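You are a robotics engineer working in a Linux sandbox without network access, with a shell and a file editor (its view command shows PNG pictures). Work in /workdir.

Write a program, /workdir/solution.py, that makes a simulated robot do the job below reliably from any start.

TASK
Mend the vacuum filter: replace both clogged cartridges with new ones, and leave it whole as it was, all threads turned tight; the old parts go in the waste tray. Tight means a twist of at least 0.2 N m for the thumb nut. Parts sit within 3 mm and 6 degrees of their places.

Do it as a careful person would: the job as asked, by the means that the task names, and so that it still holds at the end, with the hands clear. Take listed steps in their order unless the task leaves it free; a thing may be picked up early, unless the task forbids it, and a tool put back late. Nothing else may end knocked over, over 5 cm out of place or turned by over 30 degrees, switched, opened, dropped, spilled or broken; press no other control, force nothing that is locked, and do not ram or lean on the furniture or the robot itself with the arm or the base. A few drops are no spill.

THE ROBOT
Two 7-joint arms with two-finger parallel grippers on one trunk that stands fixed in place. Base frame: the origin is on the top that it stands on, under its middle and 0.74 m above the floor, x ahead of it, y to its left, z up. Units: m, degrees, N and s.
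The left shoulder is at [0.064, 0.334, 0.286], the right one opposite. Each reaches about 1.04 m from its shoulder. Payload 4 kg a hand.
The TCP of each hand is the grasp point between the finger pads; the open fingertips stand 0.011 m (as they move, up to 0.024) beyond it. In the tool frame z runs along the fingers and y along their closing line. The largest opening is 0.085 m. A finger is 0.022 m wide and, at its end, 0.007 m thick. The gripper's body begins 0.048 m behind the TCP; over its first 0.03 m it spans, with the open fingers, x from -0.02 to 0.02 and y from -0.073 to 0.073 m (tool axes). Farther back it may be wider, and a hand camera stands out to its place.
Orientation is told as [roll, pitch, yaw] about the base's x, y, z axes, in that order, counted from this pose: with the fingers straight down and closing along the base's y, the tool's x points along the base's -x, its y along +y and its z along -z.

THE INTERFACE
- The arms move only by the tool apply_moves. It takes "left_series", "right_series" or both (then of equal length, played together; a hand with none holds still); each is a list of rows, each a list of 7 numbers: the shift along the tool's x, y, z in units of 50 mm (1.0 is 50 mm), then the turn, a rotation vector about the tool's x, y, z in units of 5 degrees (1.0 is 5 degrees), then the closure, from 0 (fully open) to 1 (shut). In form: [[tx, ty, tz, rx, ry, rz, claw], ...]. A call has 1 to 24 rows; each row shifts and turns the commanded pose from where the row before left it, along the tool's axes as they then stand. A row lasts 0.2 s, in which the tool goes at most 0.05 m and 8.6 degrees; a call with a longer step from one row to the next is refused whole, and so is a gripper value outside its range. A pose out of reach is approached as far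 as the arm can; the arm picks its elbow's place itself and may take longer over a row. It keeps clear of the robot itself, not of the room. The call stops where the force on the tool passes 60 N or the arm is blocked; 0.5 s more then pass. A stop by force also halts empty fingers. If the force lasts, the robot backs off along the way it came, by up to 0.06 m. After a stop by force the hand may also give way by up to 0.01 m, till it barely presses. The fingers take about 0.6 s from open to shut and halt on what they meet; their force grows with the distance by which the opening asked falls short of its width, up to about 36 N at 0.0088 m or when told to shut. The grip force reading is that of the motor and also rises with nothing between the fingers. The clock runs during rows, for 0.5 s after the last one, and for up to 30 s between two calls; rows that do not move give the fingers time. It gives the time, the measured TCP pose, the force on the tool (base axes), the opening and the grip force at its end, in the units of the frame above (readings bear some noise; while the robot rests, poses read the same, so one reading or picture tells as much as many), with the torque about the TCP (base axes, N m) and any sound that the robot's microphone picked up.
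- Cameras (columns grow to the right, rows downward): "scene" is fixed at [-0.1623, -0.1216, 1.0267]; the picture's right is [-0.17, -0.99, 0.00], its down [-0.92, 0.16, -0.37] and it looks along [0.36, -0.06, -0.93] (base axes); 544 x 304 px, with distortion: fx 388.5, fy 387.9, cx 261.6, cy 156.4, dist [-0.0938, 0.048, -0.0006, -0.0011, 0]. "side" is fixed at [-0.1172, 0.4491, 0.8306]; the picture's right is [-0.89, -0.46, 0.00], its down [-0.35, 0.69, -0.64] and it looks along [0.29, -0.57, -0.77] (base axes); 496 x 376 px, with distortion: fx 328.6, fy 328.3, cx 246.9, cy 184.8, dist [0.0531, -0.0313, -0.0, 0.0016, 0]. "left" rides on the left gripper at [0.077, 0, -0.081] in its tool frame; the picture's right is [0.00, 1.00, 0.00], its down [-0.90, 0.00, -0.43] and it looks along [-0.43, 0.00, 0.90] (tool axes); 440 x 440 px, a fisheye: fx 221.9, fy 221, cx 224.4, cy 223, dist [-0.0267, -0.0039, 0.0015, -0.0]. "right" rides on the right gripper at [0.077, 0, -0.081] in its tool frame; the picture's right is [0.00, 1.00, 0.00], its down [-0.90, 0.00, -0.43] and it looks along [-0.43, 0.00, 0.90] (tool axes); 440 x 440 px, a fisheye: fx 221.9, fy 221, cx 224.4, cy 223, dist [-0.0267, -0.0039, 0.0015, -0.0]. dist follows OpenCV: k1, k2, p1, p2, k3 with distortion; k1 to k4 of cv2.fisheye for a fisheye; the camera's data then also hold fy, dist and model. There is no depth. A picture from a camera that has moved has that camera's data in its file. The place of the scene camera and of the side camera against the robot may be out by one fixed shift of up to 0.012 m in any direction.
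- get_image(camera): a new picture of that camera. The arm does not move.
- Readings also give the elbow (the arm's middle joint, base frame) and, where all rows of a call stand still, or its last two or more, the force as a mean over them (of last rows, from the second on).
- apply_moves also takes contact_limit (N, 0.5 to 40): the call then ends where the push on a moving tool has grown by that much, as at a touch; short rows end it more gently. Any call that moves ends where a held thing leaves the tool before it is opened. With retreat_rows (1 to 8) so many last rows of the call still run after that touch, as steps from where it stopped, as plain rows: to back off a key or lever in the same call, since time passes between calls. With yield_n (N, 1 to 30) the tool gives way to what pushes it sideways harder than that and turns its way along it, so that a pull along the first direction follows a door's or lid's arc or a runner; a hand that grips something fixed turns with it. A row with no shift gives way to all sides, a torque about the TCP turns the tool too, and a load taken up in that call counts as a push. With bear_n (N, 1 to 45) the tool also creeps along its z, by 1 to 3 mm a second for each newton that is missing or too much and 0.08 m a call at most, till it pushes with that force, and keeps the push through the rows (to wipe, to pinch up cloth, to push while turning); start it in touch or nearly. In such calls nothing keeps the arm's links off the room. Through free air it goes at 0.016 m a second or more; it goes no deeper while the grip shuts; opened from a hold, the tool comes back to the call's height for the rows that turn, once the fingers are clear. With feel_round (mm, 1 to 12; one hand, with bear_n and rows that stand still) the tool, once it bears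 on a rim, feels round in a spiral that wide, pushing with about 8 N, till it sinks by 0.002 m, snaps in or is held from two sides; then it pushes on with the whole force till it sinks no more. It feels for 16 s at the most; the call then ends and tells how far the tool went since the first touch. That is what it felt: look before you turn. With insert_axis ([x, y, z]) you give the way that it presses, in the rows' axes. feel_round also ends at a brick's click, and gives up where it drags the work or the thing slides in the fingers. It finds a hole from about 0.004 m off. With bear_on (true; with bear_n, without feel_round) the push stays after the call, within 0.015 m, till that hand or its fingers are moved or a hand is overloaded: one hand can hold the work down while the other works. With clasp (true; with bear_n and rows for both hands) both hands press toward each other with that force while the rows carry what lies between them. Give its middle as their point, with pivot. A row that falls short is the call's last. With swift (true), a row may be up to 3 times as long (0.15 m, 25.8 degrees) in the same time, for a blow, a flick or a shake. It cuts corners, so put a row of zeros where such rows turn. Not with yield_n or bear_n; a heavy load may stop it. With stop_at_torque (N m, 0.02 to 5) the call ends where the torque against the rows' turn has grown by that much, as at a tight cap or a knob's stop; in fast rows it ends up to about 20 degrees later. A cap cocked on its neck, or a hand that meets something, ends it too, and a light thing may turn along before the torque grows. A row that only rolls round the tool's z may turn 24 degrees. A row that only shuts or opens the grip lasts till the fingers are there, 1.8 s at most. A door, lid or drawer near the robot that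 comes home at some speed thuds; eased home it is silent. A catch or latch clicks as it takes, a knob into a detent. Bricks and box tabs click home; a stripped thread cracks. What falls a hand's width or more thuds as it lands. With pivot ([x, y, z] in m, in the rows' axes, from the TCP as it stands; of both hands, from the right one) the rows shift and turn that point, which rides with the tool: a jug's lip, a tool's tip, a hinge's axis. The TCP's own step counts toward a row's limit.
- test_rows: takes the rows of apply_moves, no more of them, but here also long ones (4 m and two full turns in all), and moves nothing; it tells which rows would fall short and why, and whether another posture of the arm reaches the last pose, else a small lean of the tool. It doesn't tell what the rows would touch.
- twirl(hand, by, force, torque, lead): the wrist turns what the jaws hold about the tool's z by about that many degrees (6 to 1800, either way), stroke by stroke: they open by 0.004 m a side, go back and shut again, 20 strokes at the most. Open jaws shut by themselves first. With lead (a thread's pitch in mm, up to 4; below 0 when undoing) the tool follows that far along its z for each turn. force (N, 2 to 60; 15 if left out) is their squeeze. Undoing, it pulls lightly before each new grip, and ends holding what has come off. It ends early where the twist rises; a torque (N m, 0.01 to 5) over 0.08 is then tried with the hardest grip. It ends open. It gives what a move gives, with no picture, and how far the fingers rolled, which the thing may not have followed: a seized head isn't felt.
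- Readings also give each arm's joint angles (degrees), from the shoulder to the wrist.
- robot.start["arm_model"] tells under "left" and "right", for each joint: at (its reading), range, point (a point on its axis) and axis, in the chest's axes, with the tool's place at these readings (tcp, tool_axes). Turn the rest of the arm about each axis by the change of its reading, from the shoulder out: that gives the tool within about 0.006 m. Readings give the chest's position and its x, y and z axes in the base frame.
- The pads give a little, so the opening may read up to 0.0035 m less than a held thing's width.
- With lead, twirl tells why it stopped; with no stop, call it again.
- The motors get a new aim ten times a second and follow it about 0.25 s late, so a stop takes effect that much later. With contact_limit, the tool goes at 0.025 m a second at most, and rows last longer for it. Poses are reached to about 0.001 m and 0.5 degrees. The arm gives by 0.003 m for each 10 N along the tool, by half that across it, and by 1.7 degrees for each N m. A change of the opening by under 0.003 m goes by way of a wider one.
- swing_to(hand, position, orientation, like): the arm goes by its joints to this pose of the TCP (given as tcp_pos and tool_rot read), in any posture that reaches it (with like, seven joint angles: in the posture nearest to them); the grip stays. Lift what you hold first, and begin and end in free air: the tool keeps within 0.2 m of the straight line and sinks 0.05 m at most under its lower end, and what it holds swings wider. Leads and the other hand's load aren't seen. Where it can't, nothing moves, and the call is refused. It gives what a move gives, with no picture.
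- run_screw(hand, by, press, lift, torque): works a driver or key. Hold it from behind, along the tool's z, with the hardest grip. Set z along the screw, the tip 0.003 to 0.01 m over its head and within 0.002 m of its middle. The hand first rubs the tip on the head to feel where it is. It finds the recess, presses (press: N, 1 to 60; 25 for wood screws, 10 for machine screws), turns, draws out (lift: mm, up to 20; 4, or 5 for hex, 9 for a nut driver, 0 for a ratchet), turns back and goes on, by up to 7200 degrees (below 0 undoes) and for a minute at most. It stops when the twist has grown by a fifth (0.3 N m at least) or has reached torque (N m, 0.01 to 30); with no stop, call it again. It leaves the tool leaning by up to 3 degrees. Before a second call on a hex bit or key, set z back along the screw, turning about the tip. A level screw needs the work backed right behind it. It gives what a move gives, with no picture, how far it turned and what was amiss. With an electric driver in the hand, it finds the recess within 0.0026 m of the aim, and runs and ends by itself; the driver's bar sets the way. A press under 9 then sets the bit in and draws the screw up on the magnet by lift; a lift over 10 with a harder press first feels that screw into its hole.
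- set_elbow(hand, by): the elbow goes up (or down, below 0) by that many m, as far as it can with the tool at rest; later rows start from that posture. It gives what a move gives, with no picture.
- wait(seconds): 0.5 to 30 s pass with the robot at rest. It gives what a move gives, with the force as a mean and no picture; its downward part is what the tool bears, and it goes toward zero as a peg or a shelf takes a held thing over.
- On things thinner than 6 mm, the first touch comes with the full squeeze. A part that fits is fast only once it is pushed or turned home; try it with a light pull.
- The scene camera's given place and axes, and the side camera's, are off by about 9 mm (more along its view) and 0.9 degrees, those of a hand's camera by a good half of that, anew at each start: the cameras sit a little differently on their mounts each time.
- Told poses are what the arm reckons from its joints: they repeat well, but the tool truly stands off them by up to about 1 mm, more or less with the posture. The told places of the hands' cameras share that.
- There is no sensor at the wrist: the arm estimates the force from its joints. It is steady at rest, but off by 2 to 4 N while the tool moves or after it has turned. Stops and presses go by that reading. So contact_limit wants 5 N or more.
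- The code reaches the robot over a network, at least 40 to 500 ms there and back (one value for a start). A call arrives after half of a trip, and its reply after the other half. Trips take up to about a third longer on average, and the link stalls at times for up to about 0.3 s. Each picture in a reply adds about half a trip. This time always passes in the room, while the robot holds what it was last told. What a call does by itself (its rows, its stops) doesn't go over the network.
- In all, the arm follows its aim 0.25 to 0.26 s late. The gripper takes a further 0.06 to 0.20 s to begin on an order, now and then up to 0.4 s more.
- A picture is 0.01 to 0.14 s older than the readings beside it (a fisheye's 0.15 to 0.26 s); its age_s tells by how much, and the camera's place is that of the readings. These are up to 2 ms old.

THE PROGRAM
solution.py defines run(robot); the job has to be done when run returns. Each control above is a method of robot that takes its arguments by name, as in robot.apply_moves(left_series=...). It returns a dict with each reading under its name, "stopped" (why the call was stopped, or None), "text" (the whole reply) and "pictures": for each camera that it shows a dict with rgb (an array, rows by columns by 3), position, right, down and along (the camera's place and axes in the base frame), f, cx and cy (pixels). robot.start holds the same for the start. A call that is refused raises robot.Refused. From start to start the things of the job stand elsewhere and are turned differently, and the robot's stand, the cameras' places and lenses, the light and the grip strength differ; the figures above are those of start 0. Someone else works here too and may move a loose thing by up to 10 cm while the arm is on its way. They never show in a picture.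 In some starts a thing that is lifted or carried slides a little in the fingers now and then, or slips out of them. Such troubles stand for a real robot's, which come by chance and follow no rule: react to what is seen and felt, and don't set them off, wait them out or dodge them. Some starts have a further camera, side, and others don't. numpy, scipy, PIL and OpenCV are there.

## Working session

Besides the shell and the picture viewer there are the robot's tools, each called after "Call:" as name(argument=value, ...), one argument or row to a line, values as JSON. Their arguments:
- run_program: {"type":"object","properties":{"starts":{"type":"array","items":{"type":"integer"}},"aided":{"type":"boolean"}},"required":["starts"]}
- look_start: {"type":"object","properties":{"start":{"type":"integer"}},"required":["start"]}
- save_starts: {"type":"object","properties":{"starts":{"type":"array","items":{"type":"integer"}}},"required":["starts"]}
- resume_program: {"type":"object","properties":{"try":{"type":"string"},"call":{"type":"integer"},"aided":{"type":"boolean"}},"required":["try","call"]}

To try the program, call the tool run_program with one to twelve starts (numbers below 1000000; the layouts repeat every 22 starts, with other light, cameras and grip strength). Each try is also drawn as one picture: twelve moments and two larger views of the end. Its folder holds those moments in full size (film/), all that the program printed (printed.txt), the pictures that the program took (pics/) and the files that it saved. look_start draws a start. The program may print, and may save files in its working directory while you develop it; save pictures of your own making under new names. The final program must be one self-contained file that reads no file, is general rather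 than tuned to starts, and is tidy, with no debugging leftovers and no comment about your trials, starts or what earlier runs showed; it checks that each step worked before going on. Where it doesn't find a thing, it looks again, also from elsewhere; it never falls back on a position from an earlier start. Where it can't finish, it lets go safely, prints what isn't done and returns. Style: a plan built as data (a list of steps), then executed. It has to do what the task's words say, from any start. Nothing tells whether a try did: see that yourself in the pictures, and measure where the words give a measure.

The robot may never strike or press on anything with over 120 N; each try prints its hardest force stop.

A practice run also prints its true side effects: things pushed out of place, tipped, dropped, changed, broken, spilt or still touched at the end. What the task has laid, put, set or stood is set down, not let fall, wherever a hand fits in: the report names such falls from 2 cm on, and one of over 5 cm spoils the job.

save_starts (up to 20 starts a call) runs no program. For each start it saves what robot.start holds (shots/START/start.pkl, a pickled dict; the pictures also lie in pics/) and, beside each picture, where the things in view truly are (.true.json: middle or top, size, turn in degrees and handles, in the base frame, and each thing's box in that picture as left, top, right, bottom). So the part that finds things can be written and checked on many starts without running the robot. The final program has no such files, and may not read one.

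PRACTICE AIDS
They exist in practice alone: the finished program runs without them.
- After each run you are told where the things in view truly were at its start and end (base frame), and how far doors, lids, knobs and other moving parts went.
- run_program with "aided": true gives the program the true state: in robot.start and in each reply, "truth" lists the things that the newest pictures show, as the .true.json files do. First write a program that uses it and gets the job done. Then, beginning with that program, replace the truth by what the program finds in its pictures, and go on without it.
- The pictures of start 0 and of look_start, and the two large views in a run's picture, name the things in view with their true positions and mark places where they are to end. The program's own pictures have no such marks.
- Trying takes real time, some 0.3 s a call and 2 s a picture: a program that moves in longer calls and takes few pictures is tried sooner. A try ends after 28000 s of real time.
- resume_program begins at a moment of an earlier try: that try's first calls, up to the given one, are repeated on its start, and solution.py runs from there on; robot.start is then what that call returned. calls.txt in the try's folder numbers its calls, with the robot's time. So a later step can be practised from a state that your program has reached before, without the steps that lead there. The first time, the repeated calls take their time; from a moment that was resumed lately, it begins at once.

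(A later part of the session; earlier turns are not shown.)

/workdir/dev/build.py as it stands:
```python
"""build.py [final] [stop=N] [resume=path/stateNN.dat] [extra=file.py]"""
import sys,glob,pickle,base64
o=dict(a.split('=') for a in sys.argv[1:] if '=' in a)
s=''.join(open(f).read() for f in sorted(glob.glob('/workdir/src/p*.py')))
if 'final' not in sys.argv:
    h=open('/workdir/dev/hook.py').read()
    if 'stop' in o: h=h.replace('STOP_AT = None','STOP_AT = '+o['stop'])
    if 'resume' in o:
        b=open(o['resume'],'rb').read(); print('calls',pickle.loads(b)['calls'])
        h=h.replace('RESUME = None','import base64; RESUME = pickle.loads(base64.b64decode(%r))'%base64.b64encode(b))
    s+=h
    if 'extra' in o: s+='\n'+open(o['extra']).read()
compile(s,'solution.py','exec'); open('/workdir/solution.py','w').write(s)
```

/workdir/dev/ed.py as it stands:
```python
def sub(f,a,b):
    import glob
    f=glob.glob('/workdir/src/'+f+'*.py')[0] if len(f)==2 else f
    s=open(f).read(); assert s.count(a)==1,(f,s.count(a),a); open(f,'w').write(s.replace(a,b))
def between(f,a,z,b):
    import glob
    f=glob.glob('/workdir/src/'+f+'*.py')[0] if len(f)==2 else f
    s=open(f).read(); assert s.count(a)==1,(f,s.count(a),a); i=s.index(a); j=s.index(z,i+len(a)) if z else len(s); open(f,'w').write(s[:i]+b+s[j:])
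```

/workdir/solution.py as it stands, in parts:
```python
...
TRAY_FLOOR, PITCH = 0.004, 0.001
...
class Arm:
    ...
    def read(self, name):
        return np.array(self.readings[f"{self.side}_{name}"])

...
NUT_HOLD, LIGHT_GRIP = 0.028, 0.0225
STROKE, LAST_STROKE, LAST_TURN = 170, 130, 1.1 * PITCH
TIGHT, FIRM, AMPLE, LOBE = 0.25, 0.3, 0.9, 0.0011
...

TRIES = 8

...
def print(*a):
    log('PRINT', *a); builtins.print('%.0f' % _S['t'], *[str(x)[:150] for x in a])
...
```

```bash
cd /workdir; sed -n 301,600p src/p6*; grep -E "^ *[0-9]+ [0-9]+ (ok|OK|FAIL)" /tmp/all1.txt | cut -c1-40; pgrep -fa fake.py
```

```text
    def take(self, thing, bearer):
        """Pick a thing up so that it can go to a bearer, or else to a handier spot on the bench."""
        places = self.bench.places(thing, bearer)
        thing.slid |= thing.pose.tilt > 3
        choice = (not thing.slid and self.choose(thing, places)) or self.choose(thing, self.stopovers(thing, places))
        if not choice:
            self.make_way(thing)
            raise Mishap(f"no hand could get at {thing.name}")
        self.reach(thing, *choice)
        thing.settled = False
        if self.screwed(thing):
            self.unscrew(thing)
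        self.arm.take_up(thing)
        self.rise()

    def make_way(self, thing):
        """Make room at a thing that is hemmed in: open the fingers less for it, move a loose part that
        stands by it, or draw it out."""
        narrowed, thing.gape, thing.berth = thing.berth == HEMMED_IN, thing.width + FINGER_ROOM / 2, HEMMED_IN
        if not narrowed:
            return
        near = [(other.solids()[0].distance(thing.middle), other.name) for other in self.bench.others()
                if other.slot and not other.on and other.berth < HEMMED_IN]
        if near and min(near)[0] < 0.1:
            self.bench.things[min(near)[1]].settled = False
            self.move(min(near)[1], "bench")
        elif not thing.on:
            self.draw_out(thing)

    def draw_out(self, thing):
        """Draw a thing toward the open bench, with the shut fingertips on top of it."""
        bench, shifts = self.bench, ring(0.04, 0, count=16)
        shift = shifts[np.argmax(gap(bench.solids(thing) + bench.stand, (thing.middle + shifts)[:, None], 0)
                                 - 0.5 * length(thing.middle + shifts - HUBS[1] * [1, 1, 0]))]
        top = thing.middle + (tip_reach(0.0) + (thing.width if abs(thing.pose.tilt - 90) < 45 else thing.height) / 2) * Z
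        R = tool_axes(HEADINGS[:, None], np.array([0, -20, 20, -40, 40])).reshape(-1, 3, 3)
        cost = np.array([sum(self.column_strain(arm, np.tile(p, (len(R), 1)), R, hand_balls(0.0), thing) for p in (top, top + shift))
                         for arm in self.arms]) + 10 * R[:, 2, 2]
        if cost.min() < BLOCKED - 10:
            arm, start = self.arms[cost.argmin() // len(R)], Pose(top, R[cost.argmin() % len(R)])
            self.use(arm)
            self.travel(start.at_height(TRAVEL_HEIGHT))
            arm.open_to(0.0)
            if arm.feel_down(top[2] - 0.01, 0.004):
                arm.line(arm.pose.shifted(shift - 0.001 * Z), 0.003)
        thing.lose(missed=cost.min() >= BLOCKED - 10)

    def set_down(self, thing, bearer, goal):
        """Stand the held thing on the bench or in the tray, and see that it stands."""
        arm = self.arm
        view = self.look()
        if bearer:
            self.bench.sight(view, bearer)
        arm.line(goal.shifted(0.07 * Z), 0.02)
        touched = arm.feel_down(goal.p[2] + 0.01, 0.005) or arm.feel_down(goal.p[2] - 0.03, 0.0015)
        if not touched or arm.pose.p[2] - goal.p[2] > SLIDE * (1 + thing.slid):
            thing.slid = True
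            raise Mishap(f"{thing.name} did not come to rest at the height of its place")
        pose = min(thing.twins(thing.pose), key=lambda twin: twin.tilt)
        level = Rotation.align_vectors([Z], [pose.R[:, 2]])[0].as_matrix() if pose.tilt < 45 else np.eye(3)
        arm.let_go().put(Pose(pose.p + (goal.p - arm.pose.p) * Z, level @ pose.R), bearer)
        arm.open_to(thing.gape)
        self.rise(thing.levels()[1] + 0.07)
        thing.slid, thing.gape = False, thing.width + FINGER_ROOM
        self.bench.sight(arm.snap(), thing)
        thing.settled = thing.pose.tilt < 20
        thing.fallen = not thing.settled

    def hold_over_slot(self, thing, clearance):
        """Bring the held part over its place on the manifold; tell the tool's pose when it is home."""
        arm, manifold, slot = self.arm, self.bench.manifold, thing.slot
        R = tool_axes(arm.pose.yaw + (0 if thing.round else manifold.pose.yaw - thing.pose.yaw))
        home = Pose(manifold.pose([slot.x, 0, slot.home]) - R @ thing.local.p, R)
        arm.settle(home.shifted((slot.entry - slot.home + clearance) * Z))
        return home

    def line_up(self, thing):
        """Take the manifold's place anew from high up and from close by, and hold the part over it."""
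        for clearance in (0.02, 0.009):
            self.bench.sight(self.look(), self.bench.manifold)
            if thing.slid:
                raise Mishap(f"{thing.name} slid in the fingers")
            home = self.hold_over_slot(thing, clearance)
        return home

    def mount(self, thing):
        """Put the held part on its place on the manifold, and feel that it is home."""
        arm, home = self.arm, self.line_up(thing)
        if not arm.feel_down(home.p[2] + 0.012, 0.003) and thing.kind is BOWL:
            arm.settle(home.shifted(0.012 * Z))
        touched = arm.feel_down(home.p[2] - SLIDE, 0.001)
        if touched and abs(arm.pose.p[2] - home.p[2]) > 0.0025:
            arm.feel_round()
        if not touched or arm.pose.p[2] - home.p[2] > 0.8 * SLIDE:
            thing.slid = True
            raise Mishap(f"{thing.name} did not go home")
        self.bench.seat(arm.let_go())
        arm.open_to(thing.gape)
        self.check_seat(thing)

    def check_seat(self, thing):
        """Touch the top of a fitted part with the shut fingertips: it has to be at its proper height."""
        arm, level = self.arm, thing.levels()[1] + tip_reach(0.0)
        arm.line(arm.pose.at_height(level + 0.016))
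        arm.open_to(0.0)
        touched = arm.feel_down(level - 0.007, 0.0015)
        excess = arm.pose.p[2] - level
        self.rise()
        if not touched or excess < -0.005:
            thing.lose()
            raise Mishap(f"{thing.name} has not stayed on the filter")
        if excess > 0.0025:
            thing.local, thing.slid = thing.local.shifted(excess * Z), True
            raise Mishap(f"{thing.name} stands {1000 * excess:.0f} mm too high")
        thing.settled = True

    def move(self, name, where):
        """Bring a part to the manifold, the tray or a free spot on the bench, in as many legs as it takes."""
        thing, bearer = self.bench.things[name], self.bench.things.get(where)
        if self.arm.load not in (None, thing):
            self.move(self.arm.load.name, "bench")
        for _ in range(5):
            if thing.on is bearer and thing.settled:
                return
            if self.arm.load is not thing:
                self.take(thing, bearer)
            places = self.bench.places(thing, bearer)
            cost, goal = self.setting(self.arm, thing, thing.local, places, self.arm.pose.R)
            if cost >= BLOCKED or (thing.slid and bearer is self.bench.manifold):
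                places = self.stopovers(thing, places)
                cost, goal = self.setting(self.arm, thing, thing.local, places, self.arm.pose.R)
            if cost >= BLOCKED:
                raise Mishap(f"there is no room to set {name} down")
            self.travel(goal.at_height(TRAVEL_HEIGHT))
            if places.bearer is not self.bench.manifold:
                self.set_down(thing, places.bearer, goal)
            elif thing.kind is NUT:
                self.screw_on(thing)
            else:
                self.mount(thing)
        raise Mishap(f"{name} does not get to the {where}")

    # -- turning nuts

    def wind_back(self, nut, by):
        """Roll the hand back about a nut's stud; tell how much of a turn by that angle then has room."""
        arm, aside = self.arm, np.array([0, -25, 25])
        room = max((self.room_to_turn(arm, nut, arm.pose.yaw + aside) + [-aside, aside]).T, key=sum)
        if room.sum() < 30:
            raise Mishap(f"there is no room to turn {nut.name}")
        arm.roll(-room[1] if by > 0 else room[0])
        if not arm.load:
            arm.settle(Pose(nut.pose(NUT_HOLD * Z), tool_axes(arm.pose.yaw)))
        return float(np.clip(by, -room.sum(), room.sum()))

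    def note_stroke(self, nut, by):
        """Note how far down its stud a stroke has brought a nut, and that it now stands under the hand."""
        manifold = self.bench.manifold
        self.bench.seat(nut, np.clip(nut.local.p[2] - by / 360 * PITCH, nut.slot.home, STUD_TOP))
        manifold.put(manifold.pose.shifted((self.arm.pose.p - nut.pose.p) * [1, 1, 0]))

    def twirl(self, nut, by, **settings):
        """One stroke that feels the thread; tell whether the nut has come off or bears."""
        rolled, stopped = self.arm.twirl(by, **settings)
        self.note_stroke(nut, rolled)
        if "nothing" in stopped:
            nut.lose()
            raise Mishap(f"the fingers did not find {nut.name}")
        return "come off" in stopped if by < 0 else bool(stopped)

    def spin(self, nut, distance):
        """Run a free nut down its stud by a distance, or up, with a grip that would slip rather than force."""
        arm, left = self.arm, distance / PITCH * 360
        while abs(left) > 60:
            by = self.wind_back(nut, left)
            arm.open_to(LIGHT_GRIP)
            if arm.read("opening") < LIGHT_GRIP + 0.0012:
                raise Mishap(f"the fingers did not find {nut.name}")
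            arm.roll(by, PITCH)
            arm.open_to(nut.width + 0.014)
            self.note_stroke(nut, by)
            left -= by

    def unscrew(self, nut):
        for _ in range(16):
            if self.twirl(nut, self.wind_back(nut, -STROKE), force=30):
                return nut.put(nut.pose.at_height(self.arm.pose.p[2] - NUT_HOLD))
            self.spin(nut, min(nut.local.p[2] + LAST_TURN - STUD_TOP, 0))
        raise Mishap(f"{nut.name} does not come off")

    def screw_on(self, nut):
        """Set the held nut on its stud, and turn it most of the way down."""
        arm, by = self.arm, self.wind_back(nut, STROKE)
        rest = self.line_up(nut).p[2] + STUD_TOP - nut.slot.home
        if not arm.feel_down(rest - SLIDE, 0.001):
            nut.slid = True
            raise Mishap(f"{nut.name} missed its stud")
        nut.put(nut.pose.at_height(STUD_TOP), arm)
        found = self.bench.in_hand(arm.snap(), nut)
        if found.match > FAIR_MATCH and length(found.pose.p - nut.pose.p) > 0.0025:
            nut.put(found.pose, arm)
            arm.line(arm.pose.shifted(0.004 * Z))
            self.hold_over_slot(nut, 0.004)
            arm.feel_down(arm.pose.p[2] - 0.01, 0.001)
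        arm.feel_round()
        self.bench.seat(arm.let_go(), STUD_TOP)
        self.twirl(nut, by, force=20, torque=FIRM)
        self.spin(nut, nut.local.p[2] - LAST_TURN - nut.slot.home)
        nut.settled = True

    def wrench(self, nut):
        """Turn a nut on with the hardest grip, till it stands still and the fingers ride over its lobes;
        tell the twist that this takes, or 0 if it keeps turning. The hand presses down meanwhile,
        so that the filter does not turn along."""
        arm, notches = self.arm, int(self.wind_back(nut, STROKE) // NOTCH)
        torques, openings, twist, firm = [arm.notch() for _ in range(3)], [], 0.0, False
        arm.open_to(0.0)
        arm.line(arm.pose.shifted(-0.003 * Z))
        while len(torques) < notches and not (firm and twist > FIRM):
            torques.append(arm.notch())
            openings.append(arm.read("opening"))
            means = np.convolve(torques, np.ones(3) / 3, "valid")
            twist = max(twist, means[-1] - means.min())
            firm |= openings[-1] - min(openings) > LOBE or twist > AMPLE
        arm.line(arm.pose.shifted(0.003 * Z))
        arm.open_to(nut.gape)
        return twist * firm

    def tighten(self, name):
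        """Turn a nut down till it bears, then on till its twist is measured to be enough."""
        nut = self.bench.things[name]
        self.move(name, "manifold")
        cost, arm, grasp = self.holds(nut)[0]
        if cost >= BLOCKED:
            raise Mishap(f"no hand can get at {name}")
        self.reach(nut, arm, grasp)
        for _ in range(3):
            if not any(self.twirl(nut, self.wind_back(nut, STROKE), force=20, torque=FIRM) for _ in range(16)):
                self.bench.seat(nut, STUD_TOP)
                nut.settled = False
                raise Mishap(f"{name} has not caught its thread")
            twist = self.wrench(nut)
            if twist >= TIGHT:
                return print(f"{name} is tight: {twist:.2f} N m")
        self.doubts.append(f"{name} is not known to be tight")

    # -- ending

    def inspect(self):
        """From above, with the hand clear: the yoke and the nuts are on their places."""
        bench = self.bench
        self.rise(0.26)
        self.arm.open_to(WIDE_OPEN)
        view = self.look_over(bench.manifold.pose(corners((-0.15, 0, 0.15), (-0.08, 0.08), [0])), np.ones(6), [])
        bench.sight(view, bench.manifold)
        for thing in bench.others():
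            if thing.kind is NUT or thing.kind is YOKE:
                found = bench.measure(view, thing)
                if found.seen > 0.5 and length(found.pose.p - thing.pose.p) > 0.003:
                    raise Mishap(f"{thing.name} is off its place")

    def give_up(self):
        """Set down what is held, and lift the hand clear."""
        for _ in range(3):
            try:
                if self.arm.load:
                    self.move(self.arm.load.name, "bench")
                self.arm.open_to(self.arm.read("opening") + 0.01)
                return self.rise(0.26)
            except Mishap as mishap:
                print(f"letting go: {mishap}")


 1 0 OK r0 r1 r0 r3 r1 r1 r0 l3 l4 r4 r4
 1 1 FAIL r0 r1 r0 r3 r0 r0 r0 l3 l4 r4 
 1 2 FAIL r0 r1 r0 r3 r0 r0 r0 l3 l4 r4 
 1 3 OK r0 r1 r0 r3 r0 r0 r0 l3 l4 r4 r5
 1 4 FAIL r0 r1 r0 r3 r0 r0 r0 l3 l4 r5 
 1 5 OK r0 r1 r0 r3 r0 r0 r0 l3 l5 r4 l4
 1 6 OK r0 r1 r0 r3 r0 r0 r0 l3 l4 r4 r4
 1 7 FAIL r0 r1 r0 r3 r0 r1 r0 l3 l4 r5 
 1 8 OK r0 r1 r0 r3 r0 r0 r0 l3 l4 r4 l4
 1 9 OK r0 r1 r0 r3 r0 r1 r0 l3 l4 r4 r5
 1 10 FAIL r0 r1 r0 r3 r0 r0 r0 l3 l4 r4
 1 20 OK r0 r1 r0 r3 r1 l3 l0 l3 l4 r4 r
 1 21 OK r0 r1 r0 r3 r0 r0 r0 l3 l4 r4 r
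 1 11 OK r0 r1 r0 r3 r0 r0 r0 l3 l4 r4 r
 1 12 OK r0 r1 r0 r3 r0 r0 r0 l3 l4 r4 r
 1 13 OK r0 r1 r0 r3 r0 r0 r0 l3 l4 r4 r
 1 14 OK r0 r1 r0 r3 r0 r0 r0 l3 l4 r4 r
 1 15 FAIL r0 r1 r0 r3 r0 r0 r0 l3 l4 r4
 1 16 OK r0 r1 r0 r3 r0 r0 r0 l3 l4 r4 r
 1 17 OK r0 r1 r0 r3 r0 r0 r0 l3 l4 r4 r
 1 18 OK r0 r1 r0 r3 r0 r0 r0 l3 l4 r4 r
 1 19 OK r0 r1 r0 r3 r0 r0 r0 l3 l4 r4 r
```

```bash
cd /workdir; cp -r src src_v16; python3 dev/build.py final; python3 -m pyflakes solution.py 2>&1 | head; grep -n -i "truth\|pickle\|open(" solution.py; wc solution.py; python3 - <<'E'
import re,ast
s=open('/workdir/solution.py').read()
t=ast.parse(s)
names=set()
for n in ast.walk(t):
    if isinstance(n,(ast.FunctionDef,ast.ClassDef)): names.add(n.name)
for n in t.body:
    if isinstance(n,ast.Assign):
        for m in ast.walk(n.targets[0]):
            if isinstance(m,ast.Name): names.add(m.id)
for k in sorted(names):
    if len(re.findall(r'\b'+k+r'\b',s))<2: print('unused',k)
print(max(len(l) for l in s.splitlines()), sum(len(l)>130 for l in s.splitlines()))
E
```

```text
python3.13: No module named pyflakes
 1600  9684 81238 solution.py
unused LAST_STROKE
unused __call__
unused __mul__
142 9
```

```bash
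cd /workdir/dev; python3 - <<'E'
from ed import *
sub('p6','STROKE, LAST_STROKE, LAST_TURN = 170, 130, 1.1 * PITCH','STROKE, LAST_TURN = 170, 1.1 * PITCH')
sub('p7','TRIES = 8','TRIES = 12')
E
cd ..; python3 dev/build.py final; python3 -c "
import ast;ast.parse(open('/workdir/solution.py').read())"; tail -25 solution.py
```

```text
    ("tighten the first thumb nut", Job.tighten, "nut 1"),
    ("look the filter over", Job.inspect),
]


def attempt(job, title, action, *arguments):
    """Do one step, going on from where things stand after each mishap; tell whether it got done."""
    for _ in range(TRIES):
        try:
            job.find_lost()
            action(job, *arguments)
            return True
        except Mishap as mishap:
            print(f"{title}: {mishap}")
    return False


def run(robot):
    job = Job(robot)
    for n, step in enumerate(PLAN):
        if not attempt(job, *step):
            job.give_up()
            print("Not done: " + "; ".join(title for title, *_ in PLAN[n:]))
            return
    print("Not done: " + "; ".join(job.doubts) if job.doubts else "The filter is mended.")
```

Call:
run_program(
  starts=[110,111,112,113,114,115,116,117,118,119,120],
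)

```text
start 110: the program ran to its end; ended at 1076 s after 564 calls; force stops 0; side effects: none; picture: runs/023_start110/film.png
truly, at the start (base frame, m): filter manifold middle [0.163, -0.109, 0.058], turned -101.0 degrees; new cartridge middle [-0.025, -0.242, 0.028], turned -100.0 degrees; filter bowl middle [0.171, -0.068, 0.064], turned -101.0 degrees; new cartridge middle [0.023, -0.42, 0.028], turned -100.0 degrees; filter bowl middle [0.154, -0.15, 0.064], turned -101.0 degrees; filter yoke middle [0.163, -0.109, 0.104], turned -101.0 degrees; thumb nut middle [0.181, -0.017, 0.119], turned -101.0 degrees; thumb nut middle [0.144, -0.201, 0.119], turned -101.0 degrees; clogged cartridge middle [0.171, -0.068, 0.063], turned -101.0 degrees; clogged cartridge middle [0.154, -0.15, 0.063], turned -101.0 degrees; waste tray top [0.073, 0.167, 0.004], turned -62.0 degrees; leaflet middle [0.353, -0.171, 0.133], turned -92.0 degrees
truly, at the end (base frame, m): filter manifold middle [0.163, -0.108, 0.058], turned -101.0 degrees; new cartridge middle [0.155, -0.15, 0.063], turned -161.0 degrees; filter bowl middle [0.356, 0.257, 0.034], turned -86.0 degrees; new cartridge middle [0.023, -0.42, 0.028], turned -100.0 degrees; filter bowl middle [0.179, -0.304, 0.034], turned -132.0 degrees; filter yoke middle [0.261, 0.193, 0.006], turned -71.0 degrees; thumb nut middle [0.213, 0.079, 0.009], turned -157.0 degrees; thumb nut middle [0.05, -0.127, 0.009], turned -31.0 degrees; clogged cartridge middle [0.059, 0.197, 0.032], turned 94.0 degrees; clogged cartridge middle [0.092, 0.127, 0.032], turned 154.0 degrees; waste tray top [0.073, 0.167, 0.004], turned -62.0 degrees
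truly, parts that move: door lever turns from 0 (shut) to 40 (open) degrees: -0 at the start, -0 to -0 on the way, -0 at the end
fit the second new cartridge: no hand could get at new cartridge 2
fit the second new cartridge: the right hand has no free way
fit the second new cartridge: the right hand has no free way
fit the second new cartridge: the right hand has no free way
fit the second new cartridge: the right hand has no free way
fit the second new cartridge: the right hand has no free way
fit the second new cartridge: the right hand has no free way
fit the second new cartridge: the right hand has no free way
fit the second new cartridge: the right hand has no free way
fit the second new cartridge: the right hand has no free way
fit the second new cartridge: the right hand has no free way
fit the second new cartridge: the right hand has no free way
Not done: fit the second new cartridge; put the first bowl back; put the second bowl back; put the yoke back; screw the first thumb nut on; screw the second thumb nut on; tighten the second thumb nut; tighten the first thumb nut; look the filter over

start 111: the program ran to its end; ended at 1840 s after 920 calls; force stops 0; side effects: none; picture: runs/023_start111/film.png
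truly, at the start (base frame, m): filter manifold middle [0.194, 0.024, 0.058], turned -75.0 degrees; new cartridge middle [0.02, -0.117, 0.028], turned -103.0 degrees; filter bowl middle [0.183, 0.064, 0.064], turned -75.0 degrees; new cartridge middle [0.137, -0.267, 0.028], turned -70.0 degrees; filter bowl middle [0.205, -0.017, 0.064], turned -75.0 degrees; filter yoke middle [0.194, 0.024, 0.104], turned -75.0 degrees; thumb nut middle [0.169, 0.114, 0.119], turned -75.0 degrees; thumb nut middle [0.218, -0.067, 0.119], turned -75.0 degrees; clogged cartridge middle [0.183, 0.064, 0.063], turned -75.0 degrees; clogged cartridge middle [0.205, -0.017, 0.063], turned -75.0 degrees; waste tray top [0.189, 0.34, 0.004], turned -82.0 degrees; leaflet middle [0.41, 0.088, 0.133], turned -92.0 degrees; door lever middle [0.464, 0.761, 0.281], turned to -0.0 degrees (shut 0.0, open 40.0)
truly, at the end (base frame, m): filter manifold middle [0.195, 0.023, 0.058], turned -73.0 degrees; new cartridge middle [0.207, -0.017, 0.063], turned -103.0 degrees; filter bowl middle [0.184, 0.064, 0.064], turned -137.0 degrees; new cartridge middle [0.184, 0.064, 0.063], turned -9.0 degrees; filter bowl middle [0.207, -0.016, 0.064], turned -44.0 degrees; filter yoke middle [0.195, 0.024, 0.104], turned -73.0 degrees; thumb nut middle [0.169, 0.114, 0.119], turned 29.0 degrees; thumb nut middle [0.222, -0.067, 0.119], turned 170.0 degrees; clogged cartridge middle [0.184, 0.376, 0.032], turned -67.0 degrees; clogged cartridge middle [0.191, 0.306, 0.032], turned 150.0 degrees; waste tray top [0.189, 0.34, 0.004], turned -82.0 degrees; leaflet middle [0.41, 0.088, 0.133], turned -92.0 degrees
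truly, parts that move: door lever turns from 0 (shut) to 40 (open) degrees: -0 at the start, -0 to -0 on the way, -0 at the end; brown mailer left inner wall turns from 90 (shut) to 0 (open) degrees: 0 at the start, 0 to 0 on the way, 0 at the end
nut 2 is tight: 0.65 N m
nut 1 is tight: 0.48 N m
The filter is mended.

start 112: the program ran to its end; ended at 2081 s after 1064 calls; force stops 0; side effects: none; picture: runs/023_start112/film.png
truly, at the start (base frame, m): filter manifold middle [0.149, 0.131, 0.058], turned -105.0 degrees; new cartridge middle [-0.002, -0.093, 0.028], turned -91.0 degrees; filter bowl middle [0.159, 0.172, 0.064], turned -105.0 degrees; new cartridge middle [0.156, -0.161, 0.028], turned -88.0 degrees; filter bowl middle [0.138, 0.091, 0.064], turned -105.0 degrees; filter yoke middle [0.149, 0.131, 0.104], turned -105.0 degrees; thumb nut middle [0.173, 0.222, 0.119], turned -105.0 degrees; thumb nut middle [0.125, 0.041, 0.119], turned -105.0 degrees; clogged cartridge middle [0.159, 0.172, 0.063], turned -105.0 degrees; clogged cartridge middle [0.138, 0.091, 0.063], turned -105.0 degrees; waste tray top [0.227, 0.43, 0.004], turned -107.0 degrees; leaflet middle [0.355, 0.076, 0.133], turned -94.0 degrees; door lever middle [0.464, 0.861, 0.281], turned to -0.0 degrees (shut 0.0, open 40.0); waste tray middle [0.227, 0.43, 0.015], turned -107.0 degrees
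truly, at the end (base frame, m): filter manifold middle [0.151, 0.13, 0.058], turned -106.0 degrees; new cartridge middle [0.139, 0.09, 0.063], turned -92.0 degrees; filter bowl middle [0.162, 0.17, 0.064], turned -91.0 degrees; new cartridge middle [0.163, 0.17, 0.063], turned -103.0 degrees; filter bowl middle [0.139, 0.09, 0.064], turned -166.0 degrees; filter yoke middle [0.15, 0.13, 0.104], turned -106.0 degrees; thumb nut middle [0.177, 0.22, 0.119], turned -40.0 degrees; thumb nut middle [0.124, 0.04, 0.119], turned 114.0 degrees; clogged cartridge middle [0.24, 0.47, 0.032], turned -45.0 degrees; clogged cartridge middle [0.216, 0.386, 0.032], turned 135.0 degrees; waste tray top [0.227, 0.43, 0.004], turned -107.0 degrees; leaflet middle [0.355, 0.076, 0.133], turned -94.0 degrees
truly, parts that move: door lever turns from 0 (shut) to 40 (open) degrees: -0 at the start, -0 to -0 on the way, -0 at the end; brown mailer left inner wall turns from 90 (shut) to 0 (open) degrees: 0 at the start, 0 to 0 on the way, 0 at the end; brown mailer left wall top turns from 90 (shut) to 0 (open) degrees: -0 at the start, -0 to -0 on the way, -0 at the end; brown mailer left outer wall turns from 90 (shut) to 0 (open) degrees: -0 at the start, -0 to -0 on the way, -0 at the end; brown mailer left front ear turns from 90 (shut) to 0 (open) degrees: -0 at the start, -0 to -0 on the way, -0 at the end; brown mailer left back ear turns from 90 (shut) to 0 (open) degrees: 0 at the start, 0 to 0 on the way, 0 at the end
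nut 2 is tight: 0.55 N m
nut 1 is tight: 0.32 N m
The filter is mended.

start 113: the program ran to its end; ended at 1651 s after 916 calls; force stops 0; side effects: none; picture: runs/023_start113/film.png
truly, at the start (base frame, m): filter manifold middle [0.148, -0.016, 0.058], turned -96.0 degrees; new cartridge middle [-0.001, -0.102, 0.028], turned -124.0 degrees; filter bowl middle [0.152, 0.026, 0.064], turned -96.0 degrees; new cartridge middle [0.027, -0.186, 0.028], turned -105.0 degrees; filter bowl middle [0.143, -0.057, 0.064], turned -96.0 degrees; filter yoke middle [0.148, -0.016, 0.104], turned -96.0 degrees; thumb nut middle [0.157, 0.078, 0.119], turned -96.0 degrees; thumb nut middle [0.138, -0.109, 0.119], turned -96.0 degrees; clogged cartridge middle [0.152, 0.026, 0.063], turned -96.0 degrees; clogged cartridge middle [0.143, -0.057, 0.063], turned -96.0 degrees; waste tray top [0.263, 0.329, 0.004], turned -99.0 degrees; leaflet middle [0.358, -0.023, 0.133], turned -91.0 degrees; waste tray middle [0.263, 0.329, 0.015], turned -99.0 degrees
truly, at the end (base frame, m): filter manifold middle [0.147, -0.014, 0.058], turned -97.0 degrees; new cartridge middle [0.152, 0.028, 0.063], turned -168.0 degrees; filter bowl middle [0.152, 0.027, 0.064], turned -144.0 degrees; new cartridge middle [0.143, -0.056, 0.063], turned 45.0 degrees; filter bowl middle [0.142, -0.056, 0.064], turned -82.0 degrees; filter yoke middle [0.147, -0.014, 0.104], turned -97.0 degrees; thumb nut middle [0.158, 0.079, 0.119], turned 28.0 degrees; thumb nut middle [0.136, -0.107, 0.119], turned 12.0 degrees; clogged cartridge middle [0.269, 0.367, 0.032], turned -141.0 degrees; clogged cartridge middle [0.256, 0.293, 0.032], turned -111.0 degrees; waste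 tray top [0.263, 0.329, 0.004], turned -99.0 degrees; leaflet middle [0.358, -0.023, 0.133], turned -91.0 degrees
truly, parts that move: door lever turns from 0 (shut) to 40 (open) degrees: -0 at the start, -0 to -0 on the way, -0 at the end; brown mailer left inner wall turns from 90 (shut) to 0 (open) degrees: 0 at the start, 0 to 0 on the way, 0 at the end; brown mailer left wall top turns from 90 (shut) to 0 (open) degrees: -0 at the start, -0 to -0 on the way, -0 at the end
nut 2 is tight: 0.44 N m
nut 1 is tight: 0.51 N m
The filter is mended.

start 114: the program ran to its end; ended at 1618 s after 906 calls; force stops 0; side effects: none; picture: runs/023_start114/film.png
truly, at the start (base frame, m): filter manifold middle [0.168, -0.056, 0.058], turned -84.0 degrees; new cartridge middle [0.025, -0.246, 0.028], turned -119.0 degrees; filter bowl middle [0.164, -0.015, 0.064], turned -84.0 degrees; new cartridge middle [0.136, -0.418, 0.028], turned -109.0 degrees; filter bowl middle [0.172, -0.098, 0.064], turned -84.0 degrees; filter yoke middle [0.168, -0.056, 0.104], turned -84.0 degrees; thumb nut middle [0.158, 0.037, 0.119], turned -84.0 degrees; thumb nut middle [0.178, -0.15, 0.119], turned -84.0 degrees; clogged cartridge middle [0.164, -0.015, 0.063], turned -84.0 degrees; clogged cartridge middle [0.172, -0.098, 0.063], turned -84.0 degrees; waste tray top [0.252, 0.198, 0.004], turned -97.0 degrees; leaflet middle [0.399, -0.154, 0.133], turned -90.0 degrees; waste tray middle [0.252, 0.198, 0.015], turned -97.0 degrees
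truly, at the end (base frame, m): filter manifold middle [0.169, -0.055, 0.058], turned -83.0 degrees; new cartridge middle [0.163, -0.013, 0.063], turned 4.0 degrees; filter bowl middle [0.164, -0.013, 0.064], turned -68.0 degrees; new cartridge middle [0.174, -0.096, 0.063], turned 164.0 degrees; filter bowl middle [0.174, -0.096, 0.064], turned -68.0 degrees; filter yoke middle [0.169, -0.055, 0.104], turned -83.0 degrees; thumb nut middle [0.157, 0.039, 0.119], turned -15.0 degrees; thumb nut middle [0.18, -0.148, 0.119], turned -124.0 degrees; clogged cartridge middle [0.246, 0.16, 0.032], turned -115.0 degrees; clogged cartridge middle [0.256, 0.238, 0.032], turned -84.0 degrees; waste tray top [0.252, 0.198, 0.004], turned -97.0 degrees; leaflet middle [0.399, -0.154, 0.133], turned -90.0 degrees
truly, parts that move: door lever turns from 0 (shut) to 40 (open) degrees: -0 at the start, -0 to -0 on the way, -0 at the end
nut 2 is tight: 0.72 N m
nut 1 is tight: 0.53 N m
The filter is mended.

start 115: the program ran to its end; ended at 1566 s after 832 calls; force stops 0; side effects: none; picture: runs/023_start115/film.png
truly, at the start (base frame, m): filter manifold middle [0.178, 0.102, 0.058], turned -81.0 degrees; new cartridge middle [0.158, -0.126, 0.028], turned -70.0 degrees; filter bowl middle [0.171, 0.144, 0.064], turned -81.0 degrees; new cartridge middle [0.199, -0.201, 0.028], turned -76.0 degrees; filter bowl middle [0.185, 0.061, 0.064], turned -81.0 degrees; filter yoke middle [0.178, 0.102, 0.104], turned -81.0 degrees; thumb nut middle [0.162, 0.195, 0.119], turned -81.0 degrees; thumb nut middle [0.193, 0.01, 0.119], turned -81.0 degrees; clogged cartridge middle [0.171, 0.144, 0.063], turned -81.0 degrees; clogged cartridge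 middle [0.185, 0.061, 0.063], turned -81.0 degrees; waste tray top [0.275, 0.353, 0.004], turned -112.0 degrees; leaflet middle [0.393, 0.017, 0.133], turned -88.0 degrees; door lever middle [0.464, 0.862, 0.281], turned to -0.0 degrees (shut 0.0, open 40.0); waste tray middle [0.275, 0.353, 0.015], turned -112.0 degrees
truly, at the end (base frame, m): filter manifold middle [0.179, 0.102, 0.058], turned -81.0 degrees; new cartridge middle [0.185, 0.061, 0.063], turned -40.0 degrees; filter bowl middle [0.173, 0.144, 0.064], turned -81.0 degrees; new cartridge middle [0.173, 0.144, 0.063], turned -91.0 degrees; filter bowl middle [0.185, 0.06, 0.064], turned -80.0 degrees; filter yoke middle [0.327, -0.327, 0.006], turned -19.0 degrees; thumb nut middle [0.052, 0.128, 0.009], turned -179.0 degrees; thumb nut middle [0.228, -0.129, 0.009], turned -158.0 degrees; clogged cartridge middle [0.29, 0.39, 0.032], turned -141.0 degrees; clogged cartridge middle [0.259, 0.315, 0.032], turned 40.0 degrees; waste tray top [0.275, 0.353, 0.004], turned -112.0 degrees; brown mailer left inner wall middle [-0.019, -0.807, 0.002], turned to 0.0 degrees (shut 90.0, open 0.0); brown mailer left wall top middle [-0.019, -0.834, 0.002], turned to -0.0 degrees (shut 90.0, open 0.0); brown mailer left outer wall middle [-0.019, -0.862, 0.002], turned to -0.0 degrees (shut 90.0, open 0.0); brown mailer left back ear middle [0.056, -0.868, 0.002], turned to 0.0 degrees (shut 90.0, open 0.0); leaflet middle [0.393, 0.017, 0.133], turned -88.0 degrees
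truly, parts that move: door lever turns from 0 (shut) to 40 (open) degrees: -0 at the start, -0 to -0 on the way, -0 at the end; brown mailer left front ear turns from 90 (shut) to 0 (open) degrees: -0 at the start, -0 to -0 on the way, -0 at the end; brown mailer left lid wing turns from 90 (shut) to 0 (open) degrees: 0 at the start, 0 to 0 on the way, 0 at the end; brown mailer left inner wall turns from 90 (shut) to 0 (open) degrees: 0 at the start, 0 to 0 on the way, 0 at the end; brown mailer left wall top turns from 90 (shut) to 0 (open) degrees: -0 at the start, -0 to -0 on the way, -0 at the end; brown mailer left outer wall turns from 90 (shut) to 0 (open) degrees: -0 at the start, -0 to -0 on the way, -0 at the end; brown mailer left back ear turns from 90 (shut) to 0 (open) degrees: 0 at the start, 0 to 0 on the way, 0 at the end
fit the first new cartridge: new cartridge 1 has been moved
put the yoke back: no hand could get at yoke
put the yoke back: no hand could get at yoke
put the yoke back: no hand could get at yoke
put the yoke back: no hand could get at yoke
put the yoke back: no hand could get at yoke
put the yoke back: no hand could get at yoke
put the yoke back: no hand could get at yoke
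put the yoke back: no hand could get at yoke
put the yoke back: no hand could get at yoke
put the yoke back: no hand could get at yoke
put the yoke back: no hand could get at yoke
put the yoke back: no hand could get at yoke
Not done: put the yoke back; screw the first thumb nut on; screw the second thumb nut on; tighten the second thumb nut; tighten the first thumb nut; look the filter over

start 116: the program ran to its end; ended at 1986 s after 938 calls; force stops 0; side effects: none; picture: runs/023_start116/film.png
truly, at the start (base frame, m): filter manifold middle [0.163, -0.062, 0.058], turned -63.0 degrees; new cartridge middle [-0.021, -0.257, 0.028], turned -74.0 degrees; filter bowl middle [0.144, -0.025, 0.064], turned -63.0 degrees; new cartridge middle [0.175, -0.273, 0.028], turned -58.0 degrees; filter bowl middle [0.182, -0.1, 0.064], turned -63.0 degrees; filter yoke middle [0.163, -0.062, 0.104], turned -63.0 degrees; thumb nut middle [0.12, 0.021, 0.119], turned -63.0 degrees; thumb nut middle [0.205, -0.146, 0.119], turned -63.0 degrees; clogged cartridge middle [0.144, -0.025, 0.063], turned -63.0 degrees; clogged cartridge middle [0.182, -0.1, 0.063], turned -63.0 degrees; waste tray top [0.202, 0.18, 0.004], turned -90.0 degrees; leaflet middle [0.4, -0.126, 0.133], turned -85.0 degrees; waste tray middle [0.202, 0.18, 0.015], turned -90.0 degrees
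truly, at the end (base frame, m): filter manifold middle [0.161, -0.063, 0.058], turned -63.0 degrees; new cartridge middle [0.142, -0.025, 0.063], turned -60.0 degrees; filter bowl middle [0.142, -0.025, 0.064], turned -3.0 degrees; new cartridge middle [0.18, -0.1, 0.063], turned -102.0 degrees; filter bowl middle [0.18, -0.1, 0.064], turned -154.0 degrees; filter yoke middle [0.16, -0.063, 0.104], turned -63.0 degrees; thumb nut middle [0.118, 0.021, 0.119], turned 43.0 degrees; thumb nut middle [0.203, -0.147, 0.119], turned 147.0 degrees; clogged cartridge middle [0.202, 0.219, 0.032], turned -108.0 degrees; clogged cartridge middle [0.201, 0.139, 0.032], turned -64.0 degrees; waste tray top [0.202, 0.18, 0.004], turned -90.0 degrees; leaflet middle [0.4, -0.126, 0.133], turned -85.0 degrees
truly, parts that move: door lever turns from 0 (shut) to 40 (open) degrees: -0 at the start, -0 to -0 on the way, -0 at the end
nut 2 is tight: 0.62 N m
nut 1 is tight: 0.64 N m
The filter is mended.

start 117: the program ran to its end; ended at 556 s after 233 calls; force stops 0; side effects: twin yoke is still touched; picture: runs/023_start117/film.png
truly, at the start (base frame, m): filter manifold middle [0.173, -0.049, 0.058], turned -67.0 degrees; new cartridge middle [0.14, -0.27, 0.028], turned -101.0 degrees; filter bowl middle [0.156, -0.01, 0.064], turned -67.0 degrees; new cartridge middle [0.155, -0.334, 0.028], turned -74.0 degrees; filter bowl middle [0.189, -0.088, 0.064], turned -67.0 degrees; filter yoke middle [0.173, -0.049, 0.104], turned -67.0 degrees; thumb nut middle [0.136, 0.037, 0.119], turned -67.0 degrees; thumb nut middle [0.209, -0.136, 0.119], turned -67.0 degrees; clogged cartridge middle [0.156, -0.01, 0.063], turned -67.0 degrees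; clogged cartridge middle [0.189, -0.088, 0.063], turned -67.0 degrees; waste tray top [0.217, 0.232, 0.004], turned -84.0 degrees; leaflet middle [0.41, -0.049, 0.133], turned -89.0 degrees; waste tray middle [0.217, 0.232, 0.015], turned -84.0 degrees
truly, at the end (base frame, m): filter manifold middle [0.174, -0.048, 0.058], turned -68.0 degrees; new cartridge middle [0.14, -0.27, 0.028], turned -101.0 degrees; filter bowl middle [0.158, -0.009, 0.064], turned -68.0 degrees; new cartridge middle [0.155, -0.334, 0.028], turned -74.0 degrees; filter bowl middle [0.189, -0.086, 0.064], turned -68.0 degrees; filter yoke middle [0.174, -0.047, 0.179], turned -68.0 degrees; thumb nut middle [0.068, 0.112, 0.009], turned -123.0 degrees; thumb nut middle [0.036, -0.112, 0.009], turned -129.0 degrees; clogged cartridge middle [0.158, -0.009, 0.063], turned -68.0 degrees; clogged cartridge middle [0.189, -0.087, 0.063], turned -68.0 degrees; waste tray top [0.217, 0.232, 0.004], turned -84.0 degrees; leaflet middle [0.41, -0.049, 0.133], turned -89.0 degrees; waste tray middle [0.217, 0.232, 0.015], turned -84.0 degrees
truly, parts that move: door lever turns from 0 (shut) to 40 (open) degrees: -0 at the start, -0 to -0 on the way, -0 at the end
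lift off the yoke: the right hand has no free way
lift off the yoke: the right hand has no free way
lift off the yoke: the right hand has no free way
lift off the yoke: the right hand has no free way
lift off the yoke: the right hand has no free way
lift off the yoke: the right hand has no free way
lift off the yoke: the right hand has no free way
lift off the yoke: the right hand has no free way
lift off the yoke: the right hand has no free way
lift off the yoke: the right hand has no free way
lift off the yoke: the right hand has no free way
lift off the yoke: the right hand has no free way
letting go: the right hand has no free way
letting go: the right hand has no free way
letting go: the right hand has no free way
Not done: lift off the yoke; lift off the first bowl; lift off the second bowl; put the first clogged cartridge in the tray; put the second clogged cartridge in the tray; fit the first new cartridge; fit the second new cartridge; put the first bowl back; put the second bowl back; put the yoke back; screw the first thumb nut on; screw the second thumb nut on; tighten the second thumb nut; tighten the first thumb nut; look the filter over

start 118: the program ran to its end; ended at 2002 s after 903 calls; force stops 0; side effects: none; picture: runs/023_start118/film.png
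truly, at the start (base frame, m): filter manifold middle [0.16, 0.051, 0.058], turned -110.0 degrees; new cartridge middle [0.01, -0.117, 0.028], turned -118.0 degrees; filter bowl middle [0.174, 0.091, 0.064], turned -110.0 degrees; new cartridge middle [0.013, -0.23, 0.028], turned -105.0 degrees; filter bowl middle [0.145, 0.012, 0.064], turned -110.0 degrees; filter yoke middle [0.16, 0.051, 0.104], turned -110.0 degrees; thumb nut middle [0.192, 0.139, 0.119], turned -110.0 degrees; thumb nut middle [0.128, -0.037, 0.119], turned -110.0 degrees; clogged cartridge middle [0.174, 0.091, 0.063], turned -110.0 degrees; clogged cartridge middle [0.145, 0.012, 0.063], turned -110.0 degrees; waste tray top [0.225, 0.345, 0.004], turned -90.0 degrees; leaflet middle [0.413, 0.105, 0.133], turned -87.0 degrees; door lever middle [0.464, 0.811, 0.281], turned to -0.0 degrees (shut 0.0, open 40.0); waste tray middle [0.225, 0.345, 0.015], turned -90.0 degrees
truly, at the end (base frame, m): filter manifold middle [0.168, 0.063, 0.058], turned -111.0 degrees; new cartridge middle [0.183, 0.101, 0.063], turned -119.0 degrees; filter bowl middle [0.183, 0.101, 0.064], turned -112.0 degrees; new cartridge middle [0.152, 0.023, 0.063], turned -60.0 degrees; filter bowl middle [0.152, 0.023, 0.064], turned -141.0 degrees; filter yoke middle [0.167, 0.062, 0.104], turned -111.0 degrees; thumb nut middle [0.202, 0.15, 0.119], turned -120.0 degrees; thumb nut middle [0.133, -0.025, 0.119], turned 6.0 degrees; clogged cartridge middle [0.225, 0.386, 0.032], turned -51.0 degrees; clogged cartridge middle [0.222, 0.306, 0.032], turned -51.0 degrees; waste tray top [0.225, 0.345, 0.004], turned -90.0 degrees; leaflet middle [0.413, 0.105, 0.133], turned -87.0 degrees
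truly, parts that move: door lever turns from 0 (shut) to 40 (open) degrees: -0 at the start, -0 to -0 on the way, -0 at the end; brown mailer left inner wall turns from 90 (shut) to 0 (open) degrees: 0 at the start, 0 to 0 on the way, 0 at the end; brown mailer left outer wall turns from 90 (shut) to 0 (open) degrees: -0 at the start, -0 to -0 on the way, -0 at the end; brown mailer left back ear turns from 90 (shut) to 0 (open) degrees: 0 at the start, 0 to 0 on the way, 0 at the end; brown mailer left wall top turns from 90 (shut) to 0 (open) degrees: -0 at the start, -0 to -0 on the way, -0 at the end; brown mailer left front ear turns from 90 (shut) to 0 (open) degrees: -0 at the start, -0 to -0 on the way, -0 at the end
nut 2 is tight: 0.47 N m
nut 1 is tight: 0.58 N m
The filter is mended.

start 119: the program ran to its end; ended at 1658 s after 946 calls; force stops 0; side effects: none; picture: runs/023_start119/film.png
truly, at the start (base frame, m): filter manifold middle [0.163, 0.016, 0.058], turned -92.0 degrees; new cartridge middle [0.033, -0.148, 0.028], turned -77.0 degrees; filter bowl middle [0.164, 0.058, 0.064], turned -92.0 degrees; new cartridge middle [0.077, -0.236, 0.028], turned -123.0 degrees; filter bowl middle [0.162, -0.026, 0.064], turned -92.0 degrees; filter yoke middle [0.163, 0.016, 0.104], turned -92.0 degrees; thumb nut middle [0.166, 0.11, 0.119], turned -92.0 degrees; thumb nut middle [0.16, -0.078, 0.119], turned -92.0 degrees; clogged cartridge middle [0.164, 0.058, 0.063], turned -92.0 degrees; clogged cartridge middle [0.162, -0.026, 0.063], turned -92.0 degrees; waste tray top [0.217, 0.321, 0.004], turned -99.0 degrees; leaflet middle [0.417, 0.045, 0.133], turned -88.0 degrees; waste tray middle [0.217, 0.321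, 0.015], turned -99.0 degrees; door lever middle [0.464, 0.762, 0.281], turned to -0.0 degrees (shut 0.0, open 40.0)
truly, at the end (base frame, m): filter manifold middle [0.159, 0.013, 0.058], turned -95.0 degrees; new cartridge middle [0.156, -0.029, 0.063], turned -171.0 degrees; filter bowl middle [0.162, 0.055, 0.064], turned 160.0 degrees; new cartridge middle [0.163, 0.055, 0.063], turned -66.0 degrees; filter bowl middle [0.156, -0.029, 0.064], turned -79.0 degrees; filter yoke middle [0.159, 0.013, 0.104], turned -95.0 degrees; thumb nut middle [0.166, 0.107, 0.119], turned 0.0 degrees; thumb nut middle [0.151, -0.081, 0.119], turned 177.0 degrees; clogged cartridge middle [0.225, 0.361, 0.032], turned -136.0 degrees; clogged cartridge middle [0.213, 0.285, 0.032], turned -76.0 degrees; waste tray top [0.217, 0.322, 0.004], turned -99.0 degrees; leaflet middle [0.417, 0.045, 0.133], turned -88.0 degrees
truly, parts that move: door lever turns from 0 (shut) to 40 (open) degrees: -0 at the start, -0 to -0 on the way, -0 at the end; brown mailer left inner wall turns from 90 (shut) to 0 (open) degrees: 0 at the start, 0 to 0 on the way, 0 at the end; brown mailer left wall top turns from 90 (shut) to 0 (open) degrees: -0 at the start, -0 to -0 on the way, -0 at the end
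unscrew the first thumb nut: new cartridge 2 has been moved
nut 2 is tight: 0.63 N m
nut 1 is tight: 0.58 N m
The filter is mended.

start 120: the program ran to its end; ended at 2026 s after 925 calls; force stops 0; side effects: none; picture: runs/023_start120/film.png
truly, at the start (base frame, m): filter manifold middle [0.169, -0.023, 0.058], turned -92.0 degrees; new cartridge middle [0.019, -0.214, 0.028], turned -77.0 degrees; filter bowl middle [0.171, 0.019, 0.064], turned -92.0 degrees; new cartridge middle [-0.005, -0.139, 0.028], turned -84.0 degrees; filter bowl middle [0.167, -0.065, 0.064], turned -92.0 degrees; filter yoke middle [0.169, -0.023, 0.104], turned -92.0 degrees; thumb nut middle [0.173, 0.07, 0.119], turned -92.0 degrees; thumb nut middle [0.166, -0.117, 0.119], turned -92.0 degrees; clogged cartridge middle [0.171, 0.019, 0.063], turned -92.0 degrees; clogged cartridge middle [0.167, -0.065, 0.063], turned -92.0 degrees; waste tray top [0.314, 0.303, 0.004], turned -100.0 degrees; leaflet middle [0.355, -0.048, 0.133], turned -96.0 degrees; waste tray middle [0.314, 0.303, 0.015], turned -100.0 degrees
truly, at the end (base frame, m): filter manifold middle [0.168, -0.023, 0.058], turned -94.0 degrees; new cartridge middle [0.171, 0.019, 0.063], turned -123.0 degrees; filter bowl middle [0.171, 0.018, 0.064], turned -108.0 degrees; new cartridge middle [0.165, -0.065, 0.063], turned -85.0 degrees; filter bowl middle [0.165, -0.065, 0.064], turned -48.0 degrees; filter yoke middle [0.168, -0.024, 0.104], turned -94.0 degrees; thumb nut middle [0.211, -0.32, 0.013], turned -180.0 degrees; thumb nut middle [0.162, -0.117, 0.12], turned 76.0 degrees; clogged cartridge middle [0.321, 0.343, 0.032], turned -151.0 degrees; clogged cartridge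 middle [0.31, 0.268, 0.032], turned -78.0 degrees; waste tray top [0.314, 0.303, 0.004], turned -100.0 degrees; leaflet middle [0.355, -0.048, 0.133], turned -96.0 degrees; brown mailer left inner wall middle [-0.019, -0.907, 0.002], turned to 0.0 degrees (shut 90.0, open 0.0); brown mailer left wall top middle [-0.019, -0.934, 0.002], turned to -0.0 degrees (shut 90.0, open 0.0)
truly, parts that move: door lever turns from 0 (shut) to 40 (open) degrees: -0 at the start, -0 to -0 on the way, -0 at the end; brown mailer left inner wall turns from 90 (shut) to 0 (open) degrees: 0 at the start, 0 to 0 on the way, 0 at the end; brown mailer left wall top turns from 90 (shut) to 0 (open) degrees: -0 at the start, -0 to -0 on the way, -0 at the end
screw the second thumb nut on: nut 2 slipped out of the fingers
screw the second thumb nut on: the fingers did not find nut 2
screw the second thumb nut on: no hand could get at nut 2
screw the second thumb nut on: no hand could get at nut 2
screw the second thumb nut on: nut 2 has been moved
screw the second thumb nut on: nut 2 has been moved
screw the second thumb nut on: nut 2 has been moved
screw the second thumb nut on: nut 2 has been moved
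screw the second thumb nut on: nut 2 has been moved
screw the second thumb nut on: nut 2 has been moved
screw the second thumb nut on: nut 2 has been moved
screw the second thumb nut on: nut 2 has been moved
Not done: screw the second thumb nut on; tighten the second thumb nut; tighten the first thumb nut; look the filter over
```

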